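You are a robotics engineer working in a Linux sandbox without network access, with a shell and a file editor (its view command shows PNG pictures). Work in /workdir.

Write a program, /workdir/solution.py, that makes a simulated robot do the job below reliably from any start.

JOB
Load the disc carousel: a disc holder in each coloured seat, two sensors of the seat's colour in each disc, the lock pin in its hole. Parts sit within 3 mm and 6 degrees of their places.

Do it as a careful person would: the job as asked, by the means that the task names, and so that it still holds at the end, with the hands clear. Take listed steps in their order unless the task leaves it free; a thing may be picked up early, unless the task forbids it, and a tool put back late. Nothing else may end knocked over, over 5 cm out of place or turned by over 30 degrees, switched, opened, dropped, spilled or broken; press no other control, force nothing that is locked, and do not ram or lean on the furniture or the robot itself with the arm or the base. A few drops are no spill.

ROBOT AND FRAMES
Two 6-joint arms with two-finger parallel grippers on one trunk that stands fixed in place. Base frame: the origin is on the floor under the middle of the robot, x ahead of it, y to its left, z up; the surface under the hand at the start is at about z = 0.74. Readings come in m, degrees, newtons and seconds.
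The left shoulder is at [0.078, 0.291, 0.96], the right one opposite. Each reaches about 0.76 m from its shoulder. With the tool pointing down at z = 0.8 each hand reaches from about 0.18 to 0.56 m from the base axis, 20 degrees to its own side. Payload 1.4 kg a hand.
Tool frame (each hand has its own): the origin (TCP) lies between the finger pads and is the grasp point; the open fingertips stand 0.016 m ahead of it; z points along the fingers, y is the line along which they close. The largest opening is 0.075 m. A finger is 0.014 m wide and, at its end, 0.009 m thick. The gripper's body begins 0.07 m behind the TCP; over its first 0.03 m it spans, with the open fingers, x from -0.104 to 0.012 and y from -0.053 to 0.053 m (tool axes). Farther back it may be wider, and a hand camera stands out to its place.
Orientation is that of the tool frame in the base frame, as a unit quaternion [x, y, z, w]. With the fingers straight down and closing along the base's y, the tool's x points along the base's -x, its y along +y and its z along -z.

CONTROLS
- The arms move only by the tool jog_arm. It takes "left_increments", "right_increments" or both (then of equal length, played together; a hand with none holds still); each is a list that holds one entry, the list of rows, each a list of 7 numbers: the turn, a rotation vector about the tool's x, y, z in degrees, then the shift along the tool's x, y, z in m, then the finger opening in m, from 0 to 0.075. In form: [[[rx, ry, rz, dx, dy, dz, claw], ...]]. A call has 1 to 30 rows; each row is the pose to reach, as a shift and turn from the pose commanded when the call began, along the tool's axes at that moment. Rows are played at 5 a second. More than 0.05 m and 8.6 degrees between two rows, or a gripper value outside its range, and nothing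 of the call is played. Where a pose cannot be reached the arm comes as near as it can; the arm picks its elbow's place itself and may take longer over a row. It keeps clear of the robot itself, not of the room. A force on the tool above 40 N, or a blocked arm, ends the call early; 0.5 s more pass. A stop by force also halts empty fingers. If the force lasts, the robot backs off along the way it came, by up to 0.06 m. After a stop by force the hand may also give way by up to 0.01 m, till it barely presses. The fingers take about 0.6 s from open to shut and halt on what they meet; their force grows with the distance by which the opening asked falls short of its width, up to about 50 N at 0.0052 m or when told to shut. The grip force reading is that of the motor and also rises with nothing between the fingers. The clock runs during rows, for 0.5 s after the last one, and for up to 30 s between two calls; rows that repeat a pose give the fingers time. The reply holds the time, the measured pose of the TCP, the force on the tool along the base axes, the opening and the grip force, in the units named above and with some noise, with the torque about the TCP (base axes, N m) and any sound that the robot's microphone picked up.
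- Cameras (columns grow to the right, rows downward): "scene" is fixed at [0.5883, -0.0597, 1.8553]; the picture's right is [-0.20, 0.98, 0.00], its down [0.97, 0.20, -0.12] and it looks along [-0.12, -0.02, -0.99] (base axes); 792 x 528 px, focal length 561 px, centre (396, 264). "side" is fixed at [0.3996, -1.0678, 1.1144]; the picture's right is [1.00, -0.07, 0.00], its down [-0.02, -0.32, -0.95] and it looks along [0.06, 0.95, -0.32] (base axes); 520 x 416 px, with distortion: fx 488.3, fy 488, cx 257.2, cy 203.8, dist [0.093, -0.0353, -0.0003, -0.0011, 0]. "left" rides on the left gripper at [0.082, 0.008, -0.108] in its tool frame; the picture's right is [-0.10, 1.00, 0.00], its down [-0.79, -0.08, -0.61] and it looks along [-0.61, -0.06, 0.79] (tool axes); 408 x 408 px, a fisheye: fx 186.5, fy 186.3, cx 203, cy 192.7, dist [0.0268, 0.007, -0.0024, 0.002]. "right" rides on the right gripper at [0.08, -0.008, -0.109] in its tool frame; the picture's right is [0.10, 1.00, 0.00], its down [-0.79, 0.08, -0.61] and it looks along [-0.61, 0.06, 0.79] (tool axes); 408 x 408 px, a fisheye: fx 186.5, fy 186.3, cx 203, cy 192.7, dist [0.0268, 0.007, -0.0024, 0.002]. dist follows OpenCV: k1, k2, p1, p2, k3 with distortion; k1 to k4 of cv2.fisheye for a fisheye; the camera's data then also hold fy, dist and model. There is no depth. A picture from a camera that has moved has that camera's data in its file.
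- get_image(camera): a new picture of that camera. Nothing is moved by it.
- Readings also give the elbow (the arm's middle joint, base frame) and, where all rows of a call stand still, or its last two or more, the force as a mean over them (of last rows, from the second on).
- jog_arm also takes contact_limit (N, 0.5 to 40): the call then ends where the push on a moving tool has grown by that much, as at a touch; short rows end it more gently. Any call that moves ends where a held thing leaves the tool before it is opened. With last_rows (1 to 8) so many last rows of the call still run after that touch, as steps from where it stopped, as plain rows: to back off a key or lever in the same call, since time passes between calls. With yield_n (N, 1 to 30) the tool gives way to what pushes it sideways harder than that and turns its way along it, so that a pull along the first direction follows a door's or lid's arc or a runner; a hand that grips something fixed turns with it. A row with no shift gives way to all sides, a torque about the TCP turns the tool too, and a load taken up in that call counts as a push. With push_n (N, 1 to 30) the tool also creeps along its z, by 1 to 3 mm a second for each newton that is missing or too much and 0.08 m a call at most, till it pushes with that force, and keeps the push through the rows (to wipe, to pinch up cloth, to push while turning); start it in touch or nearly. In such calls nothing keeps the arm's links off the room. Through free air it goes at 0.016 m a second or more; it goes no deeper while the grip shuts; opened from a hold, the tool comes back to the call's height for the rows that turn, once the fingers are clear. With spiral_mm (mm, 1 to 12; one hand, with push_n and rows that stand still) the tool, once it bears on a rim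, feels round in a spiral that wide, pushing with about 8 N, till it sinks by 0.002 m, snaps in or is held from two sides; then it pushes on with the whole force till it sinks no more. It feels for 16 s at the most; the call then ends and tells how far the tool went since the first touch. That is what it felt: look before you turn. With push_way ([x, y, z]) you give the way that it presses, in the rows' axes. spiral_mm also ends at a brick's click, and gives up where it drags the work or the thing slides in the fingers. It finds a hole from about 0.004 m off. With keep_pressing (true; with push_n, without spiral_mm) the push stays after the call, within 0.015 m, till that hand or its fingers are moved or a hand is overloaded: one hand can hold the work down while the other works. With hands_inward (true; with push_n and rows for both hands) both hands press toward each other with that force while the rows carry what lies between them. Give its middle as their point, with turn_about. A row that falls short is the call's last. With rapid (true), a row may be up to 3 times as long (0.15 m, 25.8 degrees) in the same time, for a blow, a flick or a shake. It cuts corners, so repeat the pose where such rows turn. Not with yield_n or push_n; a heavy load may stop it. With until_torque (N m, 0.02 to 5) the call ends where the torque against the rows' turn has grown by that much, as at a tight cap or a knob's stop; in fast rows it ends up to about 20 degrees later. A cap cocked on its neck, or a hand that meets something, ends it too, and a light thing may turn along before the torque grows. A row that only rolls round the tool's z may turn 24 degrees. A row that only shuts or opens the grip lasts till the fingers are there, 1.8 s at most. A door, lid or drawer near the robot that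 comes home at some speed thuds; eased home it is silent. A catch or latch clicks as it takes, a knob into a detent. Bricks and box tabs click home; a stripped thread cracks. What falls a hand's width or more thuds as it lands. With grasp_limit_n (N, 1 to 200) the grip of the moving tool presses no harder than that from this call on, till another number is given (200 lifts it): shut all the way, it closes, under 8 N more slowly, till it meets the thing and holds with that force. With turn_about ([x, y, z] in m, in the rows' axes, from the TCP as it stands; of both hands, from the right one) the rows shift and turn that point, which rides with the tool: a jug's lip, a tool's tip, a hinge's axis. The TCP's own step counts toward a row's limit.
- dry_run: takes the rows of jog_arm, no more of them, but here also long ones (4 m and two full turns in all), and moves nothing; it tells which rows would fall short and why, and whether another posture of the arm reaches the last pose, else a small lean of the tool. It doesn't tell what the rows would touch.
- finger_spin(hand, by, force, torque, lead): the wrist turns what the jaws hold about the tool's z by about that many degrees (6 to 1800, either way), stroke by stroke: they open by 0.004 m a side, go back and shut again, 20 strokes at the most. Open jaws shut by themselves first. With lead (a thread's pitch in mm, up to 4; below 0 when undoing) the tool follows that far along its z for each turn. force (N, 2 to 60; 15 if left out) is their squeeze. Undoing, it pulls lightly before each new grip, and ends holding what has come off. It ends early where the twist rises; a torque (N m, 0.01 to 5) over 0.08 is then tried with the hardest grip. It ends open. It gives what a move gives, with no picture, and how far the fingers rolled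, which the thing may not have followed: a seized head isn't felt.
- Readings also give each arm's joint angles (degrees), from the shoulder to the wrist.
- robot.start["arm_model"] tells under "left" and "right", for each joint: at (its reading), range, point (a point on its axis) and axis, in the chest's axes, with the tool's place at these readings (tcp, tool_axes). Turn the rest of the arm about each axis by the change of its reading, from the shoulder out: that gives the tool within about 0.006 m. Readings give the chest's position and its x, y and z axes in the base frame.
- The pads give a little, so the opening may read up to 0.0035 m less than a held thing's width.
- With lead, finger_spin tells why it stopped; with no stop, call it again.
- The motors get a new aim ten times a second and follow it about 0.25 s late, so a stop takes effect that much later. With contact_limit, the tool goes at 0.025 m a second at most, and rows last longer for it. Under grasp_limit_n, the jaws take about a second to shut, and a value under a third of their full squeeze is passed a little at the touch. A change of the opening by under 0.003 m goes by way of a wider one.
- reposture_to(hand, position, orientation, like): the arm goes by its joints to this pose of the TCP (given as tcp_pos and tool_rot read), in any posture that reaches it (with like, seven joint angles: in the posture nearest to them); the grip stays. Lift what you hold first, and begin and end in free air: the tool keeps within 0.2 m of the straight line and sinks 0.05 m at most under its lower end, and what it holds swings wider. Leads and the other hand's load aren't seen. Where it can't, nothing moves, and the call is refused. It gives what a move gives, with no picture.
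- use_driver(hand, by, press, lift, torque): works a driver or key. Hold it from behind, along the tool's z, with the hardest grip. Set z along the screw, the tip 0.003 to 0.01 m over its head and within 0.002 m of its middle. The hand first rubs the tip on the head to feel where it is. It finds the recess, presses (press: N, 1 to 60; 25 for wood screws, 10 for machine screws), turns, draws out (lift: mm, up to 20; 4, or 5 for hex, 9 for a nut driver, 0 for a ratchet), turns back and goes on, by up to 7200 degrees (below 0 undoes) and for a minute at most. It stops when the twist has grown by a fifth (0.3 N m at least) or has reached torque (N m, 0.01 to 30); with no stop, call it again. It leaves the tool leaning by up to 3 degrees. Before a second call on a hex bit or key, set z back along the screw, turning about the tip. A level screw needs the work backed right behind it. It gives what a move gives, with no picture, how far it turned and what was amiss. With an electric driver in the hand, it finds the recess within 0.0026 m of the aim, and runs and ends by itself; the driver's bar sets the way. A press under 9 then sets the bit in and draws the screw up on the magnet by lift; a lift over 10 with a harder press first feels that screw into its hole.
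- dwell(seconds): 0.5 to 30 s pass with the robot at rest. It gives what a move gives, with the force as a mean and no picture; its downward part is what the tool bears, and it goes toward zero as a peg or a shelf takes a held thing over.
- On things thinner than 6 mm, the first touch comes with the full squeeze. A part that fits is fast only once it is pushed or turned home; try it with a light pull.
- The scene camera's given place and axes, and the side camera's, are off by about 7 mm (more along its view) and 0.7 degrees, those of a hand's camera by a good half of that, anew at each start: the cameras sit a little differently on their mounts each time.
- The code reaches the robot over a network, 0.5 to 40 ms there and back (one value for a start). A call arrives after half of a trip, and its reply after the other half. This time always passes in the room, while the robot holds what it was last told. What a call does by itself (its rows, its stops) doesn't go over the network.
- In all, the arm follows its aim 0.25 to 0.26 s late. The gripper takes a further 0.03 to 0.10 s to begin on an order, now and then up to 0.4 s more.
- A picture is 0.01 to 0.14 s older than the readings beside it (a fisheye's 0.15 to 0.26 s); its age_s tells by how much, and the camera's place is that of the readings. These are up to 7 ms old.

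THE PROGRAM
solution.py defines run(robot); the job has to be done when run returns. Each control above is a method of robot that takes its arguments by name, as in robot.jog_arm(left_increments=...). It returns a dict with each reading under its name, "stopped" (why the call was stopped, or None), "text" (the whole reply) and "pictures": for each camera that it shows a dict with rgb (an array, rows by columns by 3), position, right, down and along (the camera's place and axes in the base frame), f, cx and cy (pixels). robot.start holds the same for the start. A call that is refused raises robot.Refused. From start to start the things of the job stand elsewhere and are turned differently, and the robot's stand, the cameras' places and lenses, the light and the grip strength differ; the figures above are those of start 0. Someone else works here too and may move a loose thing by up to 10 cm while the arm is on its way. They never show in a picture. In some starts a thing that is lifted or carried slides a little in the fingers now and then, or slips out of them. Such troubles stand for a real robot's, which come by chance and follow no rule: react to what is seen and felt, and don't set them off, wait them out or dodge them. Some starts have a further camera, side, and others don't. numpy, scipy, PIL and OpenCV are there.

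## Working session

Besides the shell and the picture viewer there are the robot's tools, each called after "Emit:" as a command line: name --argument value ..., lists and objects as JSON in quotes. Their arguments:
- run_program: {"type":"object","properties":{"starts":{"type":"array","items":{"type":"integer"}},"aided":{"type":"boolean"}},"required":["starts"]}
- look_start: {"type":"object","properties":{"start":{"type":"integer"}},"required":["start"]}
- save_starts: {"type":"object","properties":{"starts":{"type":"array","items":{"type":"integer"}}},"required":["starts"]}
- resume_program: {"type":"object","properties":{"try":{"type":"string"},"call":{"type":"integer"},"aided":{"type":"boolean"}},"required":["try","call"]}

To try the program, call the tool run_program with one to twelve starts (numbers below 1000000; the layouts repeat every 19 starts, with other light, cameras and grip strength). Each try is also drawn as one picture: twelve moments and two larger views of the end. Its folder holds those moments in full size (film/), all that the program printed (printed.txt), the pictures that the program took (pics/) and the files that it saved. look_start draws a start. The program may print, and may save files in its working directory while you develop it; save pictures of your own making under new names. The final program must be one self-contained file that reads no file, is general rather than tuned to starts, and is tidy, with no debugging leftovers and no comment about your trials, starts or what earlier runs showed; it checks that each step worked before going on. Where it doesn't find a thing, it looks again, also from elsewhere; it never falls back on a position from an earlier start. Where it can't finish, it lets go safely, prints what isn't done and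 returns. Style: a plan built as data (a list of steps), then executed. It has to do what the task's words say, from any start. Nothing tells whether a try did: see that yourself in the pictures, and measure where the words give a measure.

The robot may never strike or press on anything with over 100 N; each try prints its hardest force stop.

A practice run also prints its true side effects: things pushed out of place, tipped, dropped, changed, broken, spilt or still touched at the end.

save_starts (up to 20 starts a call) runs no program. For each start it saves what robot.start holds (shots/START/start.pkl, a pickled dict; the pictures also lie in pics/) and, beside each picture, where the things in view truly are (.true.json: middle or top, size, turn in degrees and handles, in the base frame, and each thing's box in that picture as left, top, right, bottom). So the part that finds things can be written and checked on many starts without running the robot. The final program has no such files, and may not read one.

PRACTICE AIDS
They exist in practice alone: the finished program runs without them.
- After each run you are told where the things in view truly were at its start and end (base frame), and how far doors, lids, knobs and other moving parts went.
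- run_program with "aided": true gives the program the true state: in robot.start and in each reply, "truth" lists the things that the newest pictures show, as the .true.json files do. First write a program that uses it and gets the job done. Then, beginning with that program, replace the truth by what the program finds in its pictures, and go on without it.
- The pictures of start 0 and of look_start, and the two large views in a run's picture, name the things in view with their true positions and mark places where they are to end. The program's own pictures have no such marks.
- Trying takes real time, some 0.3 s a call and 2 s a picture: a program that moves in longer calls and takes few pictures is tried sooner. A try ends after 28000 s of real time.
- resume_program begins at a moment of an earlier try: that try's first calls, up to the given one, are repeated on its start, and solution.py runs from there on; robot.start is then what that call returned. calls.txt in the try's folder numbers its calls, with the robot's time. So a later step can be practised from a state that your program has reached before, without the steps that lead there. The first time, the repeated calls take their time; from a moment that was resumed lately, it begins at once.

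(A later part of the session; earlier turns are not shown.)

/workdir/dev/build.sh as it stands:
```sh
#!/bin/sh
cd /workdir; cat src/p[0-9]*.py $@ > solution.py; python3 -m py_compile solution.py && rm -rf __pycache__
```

```bash
cd /workdir && sh dev/build.sh dev/wrap.py && wc solution.py && cat src/p5_job.py
```

```text
  2211  13792 115244 solution.py
# ---------------------------------------------------------------- the job

@dataclass(eq=False)
class Step:
    """Fits one part: at a frame on the carousel, or on the part of an earlier step, so deep."""
    name: str
    colour: str
    holder: str
    frame: np.ndarray
    depth: float


DISC_STEPS = [Step(f"disc holder in the {seat} seat", "black", None, frame, SEAT_DEPTH) for seat, frame in SEATS.items()]
SENSOR_STEPS = [Step(f"{seat} sensor in the {slot} slot", seat, f"disc holder in the {seat} seat", frame, SLOT_DEPTH)
                for seat in ("green", "blue", "purple", "red", "yellow") for slot, frame in SLOTS.items()]
PIN_STEP = Step("lock pin in its hole", "orange", None, LOCK, LOCK_DEPTH)
STEPS = [*DISC_STEPS, *SENSOR_STEPS, PIN_STEP]

# The plan: a method of Job and its arguments. A stage ends with an inspection of the carousel.
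PLAN = [("survey",), ("make_room",), ("stage", DISC_STEPS), ("stage", DISC_STEPS + SENSOR_STEPS), ("stage", STEPS)]

# Places to look from: x, y towards the arm's own side, z; turn to that side, tilt; opening.
SURVEY = [((-0.10, 0.08, 0.21), 0, 0, 75), ((-0.09, -0.04, 0.17), 65, 5, 75), ((0.0, 0.0, 0.17), 0, 30, 45),
          ((0.0, 0.10, 0.17), -70, 5, 15), ((0.10, 0.22, 0.17), -85, 15, 75), ((-0.08, 0.36, 0.21), 0, 0, 75)]
TABLE_AREA = np.array([(-0.26, -0.62), (0.32, 0.62)])
PLATE_AREA = np.array([(-0.16, -0.16), (0.16, 0.16)])
TOUR = box_points((-120, -480, 0), (140, 480, 0), (2, 5, 1))

# Leeways of a pose: aside, in height, in angle.
ROUGH, CLOSE, FINE = (1.5 * MM, 2.5 * MM, 1.2 * DEG), (MM, 1.5 * MM, 1.2 * DEG), (0.5 * MM, 1.5 * MM, 1.2 * DEG)
POISE, SHAKE = 3.5 * MM, 3 * MM
# At the most: tries at a hole, carries for a step, rounds of a stage, tours of the table.
TRIES, LEGS, ROUNDS, TOURS = 8, 12, 2, 2


def nominal(step):
    """The part of a step, at its place on the carousel."""
    holder = [nominal(other).frame for other in STEPS if other.name == step.holder]
    return Part(step.colour, holder[0] @ step.frame if holder else step.frame)


def resting_spread(view, part, aside, up, yaw):
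    """The spread of a resting part, less what only its seeming size could tell."""
    sizes = np.array([aside, aside, up])
    blind = unit((part.head - view.frame[:3, 3]) / sizes)
    spread = np.diag([*sizes, 0, 0, 0 if part.kind is PIN_KIND and part.upright else yaw])
    spread[:3, :3] -= np.outer(sizes * blind, blind)
    return np.kron(np.eye(2), part.frame[:3, :3].T) @ spread


def held_spread(held, eye):
    """The spread of a part between the fingers. Only a disc is large enough to show its distance."""
    spread = np.zeros((6, 6))
    if held.kind is DISC_KIND:
        spread = np.diag([2 * MM, MM, 2 * MM, 0.3 * DEG, 2 * DEG, 2 * DEG])
    else:
        spread[:3, 0] = 2 * MM * unit(np.cross(Y, held.head - eye))
    return np.kron(np.eye(2), held.frame[:3, :3].T) @ spread


def rise(view, disc):
    """How much higher than thought a disc on the carousel is, by its size in a close view."""
    _, fit = fit_part([(view, view.hidden)], disc.colour, disc.frame, [2 * MM] * 3 + [0, 0, DEG], (4, 3, 2, 1.5), True)
    return fit.steps[2]


def squared(frame, grasp, kind):
    """A part's frame in the tool's once the fingers have shut on it: centred and square between them."""
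    pad = pose(position=PAD)
    offset = steps_of(inverse(pad) @ frame @ grasp.frame @ pad)
    return pad @ nudge(offset * (1, 0, 1, 0, 1, kind is DISC_KIND)) @ inverse(grasp.frame @ pad)


class Search:
    """Where a held part has to seem to be when it truly is at its hole, after the tries that missed."""

    def __init__(self, doubt):
        draws = np.random.default_rng(0).standard_t(4, (3000, 4))
        self.places = 0.45 * MM * draws[:, :3] + draws[:, 3:] * doubt
        self.odds = np.ones(len(draws))

    def chances(self, aims):
        """The chance that a try at each aim goes in, for each of the places."""
        apart = np.linalg.norm((self.places - aims[..., None, :])[..., :2], axis=-1)
        return 0.9 / (1 + (apart / (1.1 * MM)) ** 6)

    def aim(self):
        best = self.places[(self.chances(self.places[:600]) @ self.odds).argmax()]
        return np.average(self.places, 0, self.chances(best) * self.odds)

    def missed(self, aim):
        """A try came to rest on the rim at this place."""
        level = np.exp(-((aim[2] + 0.3 * MM - self.places[:, 2]) / MM) ** 2)
        self.odds = self.odds * (1 - self.chances(aim)) * (0.03 + level)


class Job:
    def __init__(self, robot):
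        self.robot, self.loose, self.fitted = robot, [], {}
        self.tours, self.carries = TOURS, Counter()
        self.arms = [Arm(robot, side) for side in ("left", "right")]
        self.planner = self.scene_frame = self.floor = None

    @property
    def parts(self):
        return self.loose + list(self.fitted.values())

    def others(self, part):
        return [other for other in self.parts if other is not part]

    def missing(self):
        return [colour for colour, sort in SORTS.items() if sum(part.colour == colour for part in self.parts) < sort.count]

    def place_of(self, step):
        return self.fitted[step.holder].frame @ step.frame if step.holder else step.frame

    def park(self, but=None):
        for arm in self.arms:
            if arm is not but:
                arm.park()

    def attempt(self, action, *arguments):
        """Do something that may go wrong; tells whether it worked."""
        try:
            action(*arguments)
        except (Trouble, self.robot.Refused, ValueError, cv2.error) as trouble:
            print(trouble)
            return False
        return True

    # ---- looking

    def scene_picture(self):
        self.park()
        return self.robot.get_image(camera="scene")["pictures"]["scene"]

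    def scene_view(self):
        view = View(self.scene_picture(), self.scene_frame)
        view.hidden |= view.cover([solid for arm in self.arms for solid in arm.solids()])
        return view

    def look(self, arm):
        return arm.look(self.fitted.values())

    def looks_at(self, place, beyond=0.0):
        """Views of a place from above, from three sides. From beyond it, the fingers hide less of its surroundings."""
        arm = min(self.arms, key=lambda arm: np.linalg.norm((arm.shoulder - place)[:2]))
        ahead = unit((place - arm.shoulder) * (1, 1, 0))
        self.park(but=arm)
        for side in (0, 1, -1):
            tool = arm.station(place * (1, 1, 0) + beyond * ahead + 0.07 * side * np.cross(ahead, Z) + 0.165 * Z, 45 * DEG * side)
            if self.planner.clearance(arm, tool, WIDEST, self.parts) > 5 * MM:
                arm.travel(tool)
                yield self.look(arm)

    def survey(self):
        """Find the carousel, calibrate both arms on it, and find the parts."""
        view, carousel = next(filter(None, (locate_carousel(self.scene_picture()) for _ in range(3))), (None, None))
        if view is None:
            raise Trouble("the carousel isn't in sight")
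        for arm in self.arms:
            arm.model.carousel = carousel
        self.scene_frame = view.frame
        scene = self.scene_view()
        self.planner, self.floor = Planner(self.arms, find_backdrop(scene)), find_floor(scene)
        self.take_stock(scene, (0, 0), 1.0)
        for arm in self.arms:
            views = []
            for (x, y, z), turned, tilt, opening in SURVEY:
                arm.opening = opening * MM
                arm.travel(arm.station(np.array([x, y * arm.outward, z]), turned * arm.outward * DEG, tilt * DEG))
                views.append(self.look(arm))
            arm.find_fingers(views)
            arm.park()
            for view in views:
                self.take_stock(view, view.frame[:2, 3], 0.25)

    def carousel_cover(self, view):
        return view.cover([PLATE.prism(PLATE_BOTTOM, RING_TOP), *(part.solid for part in self.fitted.values())])

    def lookalikes(self, view, colour):
        """A mask of the seats and the floor, as far as they might pass for parts of a colour."""
        rings = [solid for seat in SEATS if similar(colour, seat) for solid in ring_solids(seat)]
        hub = [HUB.prism(PLATE_TOP, RING_TOP)] * (colour == "black")
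        return view.cover(rings + hub + self.floor * similar(colour, "yellow"))

    def take_stock(self, view, centre, half):
        """Bring the standing parts up to date with what a view shows of a square of the table."""
        low, high = np.clip([np.subtract(centre, half), np.add(centre, half)], *TABLE_AREA)
        fallen = [part for part in self.loose if not (part.upright and part.on_table)]
        hidden = view.hidden | self.carousel_cover(view) | view.cover([part.solid for part in fallen])
        table = table_colour(view, hidden)
        self.loose = [part for part in self.loose
                      if np.abs(part.frame[:2, 3] - centre).max() > half or not vanished(view, hidden, table, part)]
        found = [part for colour in SORTS
                 for part in find_parts(view, hidden | self.lookalikes(view, colour), table, colour, low, high)]
        for new in sorted(found, key=lambda part: -part.match):
            if new.match < 0.55:
                break
            old = min(filter(new.may_be, self.loose), key=new.distance, default=None)
            if old is None:
                self.loose.append(new)
            elif old not in fallen and old.view is not view and new.merit > 0.8 * old.merit:
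                old.frame = nearest_twin(new.kind, new.frame, old.frame)
                old.colour, old.error, old.match, old.view = new.colour, new.error, new.match, view

    def recognise(self, views, step):
        """Enter the part of a step as fitted if some views together show it in its place."""
        place, small = self.place_of(step), [part.solid for part in self.parts if part.kind is not DISC_KIND]
        sights = [(view, view.hidden | view.cover(small)) for view in views]
        frame, fit = fit_part(sights, step.colour, place, [2 * MM] * 3 + [3 * DEG] * 3, (5, 3, 2, 1.5), True)
        turned = fit.steps[3:5] if step is PIN_STEP else fit.steps[3:]
        if fit.share > 0.6 and np.linalg.norm(fit.steps[:3]) < 2.2 * MM and np.linalg.norm(turned) < 4 * DEG:
            self.fitted[step.name] = Part(step.colour, levelled(frame, place))
        return step.name in self.fitted

    def strays(self, views, place, half, colour):
        """What views of a square show of unknown parts of a colour, low on the table or high on the plate."""
        known = [part.solid for part in self.parts if colour == "black" or part.kind is not DISC_KIND]
        obstacles = STATION + [part.obstacle for part in self.parts]
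        for heights, area in (((3 * MM, PLATE_TOP), TABLE_AREA), ((PLATE_TOP, 0.1), PLATE_AREA)):
            (low, high), sights = np.clip([place[:2] - half, place[:2] + half], *area), []
            if len(views) < 2 or (high - low).min() < 0.02:
                continue
            for view in views:
                carousel = self.carousel_cover(view)
                hidden = view.hidden | view.cover(known) | self.lookalikes(view, colour) | carousel * (area is TABLE_AREA)
                sights.append((view, hidden, table_colour(view, view.hidden | carousel)))
            for head in find_blobs(sights, colour, low, high, heights):
                if head[0] < self.planner.card(head[1]):
                    yield examine_stray(sights, colour, head, obstacles)

    def hunt(self, place, colours, step=None):
        """Look for parts of some colours round a place, unless a step is done after all; look twice where in doubt."""
        def best(*arguments):
            return max(self.strays(*arguments), key=lambda part: part.match, default=Part(colour, np.eye(4)))

        views = list(self.looks_at(place, 0.04))
        if step and views and self.recognise(views, step):
            return
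        for colour in colours:
            part = best(views, place, 0.2, colour)
            if 0.2 < part.match < 0.8:
                part = best(views + list(self.looks_at(part.head)), part.head, 0.04, colour)
            if part.match > 0.38:
                self.loose.append(part)

    def seek(self):
        """Look for missing parts with the scene camera, and then all over the table."""
        if self.missing():
            self.take_stock(self.scene_view(), (0, 0), 1.0)
        if self.missing() and self.tours:
            for place in sorted(TOUR, key=np.linalg.norm):
                self.attempt(self.hunt, place, self.missing())
                if not self.missing():
                    return
            self.tours -= 1

    def refit(self, view, part, spread, hidden, seated=False, reaches=(5, 3, 2, 1.5)):
        """Fit a part's frame anew to a view."""
        frame, fit = fit_part([(view, hidden)], part.colour, part.frame, spread, reaches, seated)
        if fit.matched >= 8:
            part.frame = frame
        return fit

    def confirm(self, view, part, aside, yaw, extra=(), least=0):
        """Fit a resting part to a view, past whatever stands before it; tells whether the view agrees."""
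        eye = view.frame[:3, 3]
        nearer = [other for other in self.others(part)
                  if np.linalg.norm(other.head - eye) < np.linalg.norm(part.head - eye) and other.head[2] > part.head[2] - 15 * MM]
        hidden = view.hidden | view.cover([other.solid for other in [*nearer, *extra]])
        on_plate = part.head[2] > PLATE_TOP
        if not on_plate:
            hidden |= self.carousel_cover(view)
        up = aside / 1000 if on_plate else (0.7 if view.located else 1.5) * MM
        fit = self.refit(view, part, resting_spread(view, part, aside, up, yaw), hidden, on_plate)
        return fit.matched >= max(0.45 * fit.seen - 6, least)

    def sits(self, view, part, place):
        """Whether a view shows a part in its place on the carousel."""
        seen = self.confirm(view, part, 2 * MM, 3 * DEG, least=8)
        offset = steps_of(inverse(place) @ nearest_twin(part.kind, part.frame, place))
        return seen and np.linalg.norm(offset[:3]) < 2.8 * MM and (part.kind is PIN_KIND or abs(offset[5]) < 6 * DEG)

    def shows(self, view, step):
        """Whether a view shows the part of a step in its place."""
        part = self.fitted[step.name]
        frame, sits = part.frame, self.sits(view, part, self.place_of(step))
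        part.frame = frame
        return sits

    def inspect(self):
        """Strike off the fitted parts that no view shows in their places any more."""
        doubted = [step for step in STEPS if step.name in self.fitted]
        for step in doubted:
            for view in self.looks_at(nominal(step).head) if step in doubted else ():
                doubted = [other for other in doubted if not self.shows(view, other)]
                if step not in doubted:
                    break
        for step in STEPS:
            if step in doubted or step.holder not in (None, *self.fitted):
                self.fitted.pop(step.name, None)
        if doubted:
            raise Trouble("no longer in place: " + "; ".join(step.name for step in doubted))

    def sight(self, arm, holder=None):
        """Look, and fit the held part and the disc that it goes into; tells whether the part was found."""
        view = self.look(arm)
        if not arm.holding:
            raise Trouble("the part has slipped out of the fingers")
        part, slid = [Part(arm.held.colour, arm.tool @ arm.held.frame) for _ in range(2)]
        hidden = view.hidden if part.kind is DISC_KIND else view.border
        spread = held_spread(arm.held, arm.mount[:3, 3])
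        fit = self.refit(view, part, spread, hidden)
        if fit.share < 0.7:
            wider = self.refit(view, slid, 2 * spread, hidden, reaches=(14, 10, 7, 5, 3, 2, 1.5))
            if wider.share > max(fit.share + 0.15, 0.55):
                part, fit = slid, wider
        arm.held.frame = inverse(arm.tool) @ part.frame
        if holder and not self.confirm(view, holder, 0.4 * MM, DEG, [part]):
            raise Trouble("the disc holder isn't in its seat")
        return fit.share > (0.35 if part.kind is DISC_KIND else 0.15)

    # ---- handling

    def opening(self, arm, tool, width, others):
        """The opening that leaves as much room outside the fingers as inside."""
        spares = np.array([5, 7, 10, 13, 16]) * MM
        gaps = [self.planner.clearance(arm, tool, width + spare, others) for spare in spares]
        return min(width + spares[np.minimum(spares / 2, gaps).argmax()], WIDEST)

    def verify(self, view, part):
        """Fit a loose part to a view, or strike it off."""
        if not (part in self.loose and self.confirm(view, part, 2.5 * MM, 4 * DEG)):
            self.loose = [other for other in self.loose if other is not part]
            raise Trouble("the part isn't where it was")

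    def approach(self, arm, part, grasp):
        """Bring the fingers just over a part, after a look at it and at what stands near it."""
        def cost():
            return self.planner.costs(arm, part.frame[None], [grasp], self.others(part)).item()

        colour, planned = part.colour, cost()
        arm.opening = self.opening(arm, part.frame @ grasp.frame, grasp.width, self.others(part)) * bool(grasp.width)
        arm.travel(arm.within_reach(backed(part.frame @ grasp.frame, HOVER + 15 * MM), 20 * MM))
        view = self.look(arm)
        self.take_stock(view, part.frame[:2, 3], 0.14)
        self.verify(view, part)
        if part.colour != colour or cost() > 1.3 * planned + 2:
            raise Trouble("the part stands otherwise than planned")
        above = max(part.top - moved(part.frame @ grasp.frame, PAD[None])[0, 2], 0) + 13 * MM
        arm.line(arm.within_reach(backed(part.frame @ grasp.frame, above)))
        self.verify(self.look(arm), part)
        arm.settle(arm.within_reach(backed(part.frame @ grasp.frame, above)), ROUGH)

    def take(self, leg):
        """Shut the fingers on a part."""
        arm, part, grasp = leg.arm, leg.part, skewed(leg.grasp, leg.skew)
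        self.approach(arm, part, grasp)
        arm.line(part.frame @ grasp.frame, 5 * MM)
        arm.settle(part.frame @ grasp.frame, CLOSE)
        self.verify(self.look(arm), part)
        if arm.miss(part.frame @ grasp.frame)[2] > 5 * MM:
            raise Trouble("the hand doesn't get down to the part")
        held = inverse(arm.tool) @ part.frame
        arm.grip(0)
        self.loose.remove(part)
        if not (leg.grasp.width - 5 * MM if grasp.square else 4 * MM) < arm.width < leg.grasp.width + 2.5 * MM:
            arm.grip(grasp.width + SPARE)
            raise Trouble("the fingers missed the part")
        arm.held = Part(part.colour, squared(held, leg.grasp, part.kind))

    def drag(self, leg):
        """Draw a part along with the shut fingertips pressed on it; it is left to be looked for anew."""
        arm, part, shift = leg.arm, leg.part, (leg.goal - leg.part.frame)[:3, 3]
        self.approach(arm, part, leg.grasp)
        self.loose.remove(part)
        self.planner.failures.append((arm, arm.bound_for))
        pressed = lifted(part.frame @ leg.grasp.frame, -10 * MM)
        arm.line(pressed, 4 * MM)
        arm.follow(arm.reach(pose(position=np.linspace(0, shift, round(np.linalg.norm(shift) / (5 * MM)))) @ pressed)[0])
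        arm.line(arm.within_reach(lifted(arm.tool, HOVER)))

    def lift(self, arm):
        """Raise a held part, keeping it away from the carousel's overhanging plate."""
        corners = moved(arm.tool, arm.held.solid)
        lack = 10 * MM - PLATE.gap(corners).min()
        if lack > 0 and corners[:, 2].min() < PLATE_BOTTOM / 2:
            arm.line(pose(position=5 * MM * Z + lack * unit(corners.mean(0) * (1, 1, 0))) @ arm.tool, 4 * MM)
            arm.line(arm.within_reach(lifted(arm.tool, 20 * MM)))
        arm.line(arm.within_reach(lifted(arm.tool, HOVER)))

    def push(self, arm, height):
        """Press a held part down for as long as it sinks, and shake it where it stops short of its height zero."""
        shake = 0.0
        for _ in range(8):
            before = height()
            arm.press(np.clip(before + 4 * MM, 2 * MM, 9 * MM), shake)
            stuck = before - height() < 1.5 * MM
            if height() < MM or stuck and shake:
                return
            shake = SHAKE if stuck else 0.0

    def insert(self, arm, goal, depth, holder):
        """Bring a held part home in a place of some depth; the goal is in the holder's frame, if any."""
        def tool(height, aim=np.zeros(3)):
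            return pose(position=aim + height * Z) @ (holder.frame @ goal if holder else goal) @ inverse(held.frame)

        def offset():
            return arm.miss(tool(0), held.frame[:3, 3])

        def sight():
            if not self.sight(arm, holder):
                raise Trouble("the part has turned in the fingers")

        held = arm.held
        arm.travel(arm.within_reach(tool(depth + 22 * MM), 10 * MM))
        sight()
        arm.line(tool(depth + 6 * MM), 5 * MM)
        sight()
        ray = arm.tool[:3, :3] @ unit(held.head - arm.mount[:3, 3])
        search = Search(ray * (0.5 if held.kind is DISC_KIND else 1.5) * MM)
        for _ in range(TRIES):
            foot, aim = held.frame[:3, 3], search.aim()
            arm.settle(tool(depth, aim), FINE if depth > SEAT_DEPTH else CLOSE, foot, POISE)
            arm.dip((offset() - aim)[2] - depth + 3.5 * MM, foot)
            touched = offset() - depth * Z
            self.push(arm, lambda: offset()[2])
            self.sight(arm, holder)
            height = offset()[2]
            if height < min(depth - 3.5 * MM, 4.5 * MM) + max(aim[2], 0):
                return
            if height > depth - 5 * MM:
                search.missed(np.r_[touched[:2], height - depth])
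            arm.line(lifted(arm.tool, max(depth + aim[2] - height, 0) + POISE), 4 * MM)
        raise Trouble("the part doesn't go in")

    def release(self, arm, width, place):
        """Let go of a part that rests in a place, and draw back."""
        part = Part(arm.held.colour, levelled(arm.tool @ arm.held.frame, place))
        arm.grip(self.opening(arm, arm.tool, width, self.parts))
        arm.held = None
        arm.line(arm.within_reach(lifted(arm.tool, HOVER)))
        return part

    def set_down(self, leg, place):
        """Set a held part on the table. One that lies there is left to be looked for anew."""
        def tool(height):
            return lifted(place, height) @ inverse(arm.held.frame)

        arm = leg.arm
        arm.travel(arm.within_reach(tool(25 * MM), 10 * MM))
        self.sight(arm)
        arm.line(tool(8 * MM), 5 * MM)
        self.sight(arm)
        arm.settle(tool(5 * MM), ROUGH, arm.held.frame[:3, 3])
        arm.line(tool(-3.5 * MM), 4 * MM)
        self.sight(arm)
        part = self.release(arm, leg.grasp.width, place)
        if part.upright and self.confirm(self.look(arm), part, 2 * MM, 3 * DEG):
            self.loose.append(part)

    def carry(self, leg, step):
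        """Carry a part one leg on."""
        arm = leg.arm
        self.park(but=arm)
        if not leg.grasp.width:
            return self.drag(leg)
        self.take(leg)
        self.lift(arm)
        if not leg.last:
            return self.set_down(leg, leg.goal)
        holder = self.fitted.get(step.holder)
        self.insert(arm, inverse(holder.frame) @ leg.goal if holder else leg.goal, step.depth, holder)
        part = self.release(arm, leg.grasp.width, leg.goal)
        view = self.look(arm)
        if not self.sits(view, part, self.place_of(step)) or part.kind is DISC_KIND and rise(view, part) > 1.7 * MM:
            raise Trouble("the part doesn't sit in its place")
        self.fitted[step.name] = part

    def let_go(self, arm):
        """Lower a held part on whatever is under it, and open the fingers."""
        tools = lifted(arm.tool, -np.arange(0, 0.3, 2 * MM)[:, None])
        corners = moved(tools, arm.held.solid)
        gaps = np.min([*self.planner.gaps(arm, tools, arm.width, self.parts), corners[..., 2].min(1),
                       least_gaps(corners, STATION + [part.obstacle for part in self.parts])], 0)
        self.attempt(arm.line, tools[np.argmax(gaps < 2 * MM)], 4 * MM)
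        arm.grip(arm.width + 2 * SPARE)

    def transfer(self, leg, step=None):
        """Carry a part. If that goes wrong, empty the hand safely and find out where the part is."""
        arm, count = leg.arm, len(self.parts)
        if not self.attempt(self.carry, leg, step) and (arm.holding or not arm.held):
            self.planner.failures.append((arm, arm.bound_for))
        for place in self.planner.parkings(leg, self.parts) if arm.holding else ():
            if arm.holding:
                self.attempt(self.set_down, leg, place)
        if arm.holding:
            self.attempt(self.let_go, arm)
        arm.held = None
        if len(self.parts) < count:
            self.attempt(self.hunt, arm.tool[:3, 3], [leg.part.colour], step if leg.last else None)
        self.attempt(self.seek)

    # ---- the plan's actions

    def make_room(self):
        """Move parts away that the loaded carousel would shut in."""
        self.attempt(self.seek)
        loaded = [nominal(step) for step in DISC_STEPS + SENSOR_STEPS]
        for part in [part for part in self.loose if part.kind is not DISC_KIND]:
            now, then = [self.planner.takes(part, self.others(part) + more)[1].min() for more in ([], loaded)]
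            if then > now + 3 and part in self.loose:
                goal = next(nominal(step).frame for step in STEPS if step.colour == part.colour)
                legs = [leg for leg in self.planner.legs(part, goal, self.parts, -99, loaded) if not leg.last]
                if legs:
                    self.transfer(min(legs, key=lambda leg: leg.cost))

    def fit(self, step):
        """Fit one part, in as many legs as it takes; a part that fell on something goes first."""
        while step.name not in self.fitted and step.holder in (None, *self.fitted) and self.carries[step.name] < LEGS:
            self.carries[step.name] += 1
            parts, detour = [part for part in self.loose if part.colour == step.colour], DETOUR * self.carries[step.name]
            legs = [leg for part in parts for leg in self.planner.legs(part, self.place_of(step), self.parts, detour)]
            if min([leg.cost for leg in legs], default=np.inf) > DRAG_COST + detour + 2:
                legs += [leg for part in parts if part.on_table for leg in self.planner.drags(part, self.parts, detour)]
            if not legs:
                return
            self.transfer(min(legs, key=lambda leg: (leg.part.on_table, leg.cost)), step)

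    def stage(self, steps):
        """Go through some steps until an inspection finds them all done; parts left over get a closer look."""
        for _ in range(ROUNDS):
            self.tours = max(self.tours, 1)
            for step in steps:
                self.fit(step)
            if self.attempt(self.inspect) and all(step.name in self.fitted for step in steps):
                return
            wanted = [step.colour for step in steps if step.name not in self.fitted]
            for part in [part for part in self.loose if part.colour in wanted]:
                self.loose.remove(part)
                self.attempt(self.hunt, part.head, [part.colour])
            self.attempt(self.seek)


def run(robot):
    job = Job(robot)
    for action, *arguments in PLAN:
        if not job.attempt(getattr(job, action), *arguments):
            break
    for arm in job.arms:
        job.attempt(arm.park)
    undone = [step.name for step in STEPS if step.name not in job.fitted]
    print("Not done: " + "; ".join(undone) if undone else "The carousel is loaded and locked.")
```

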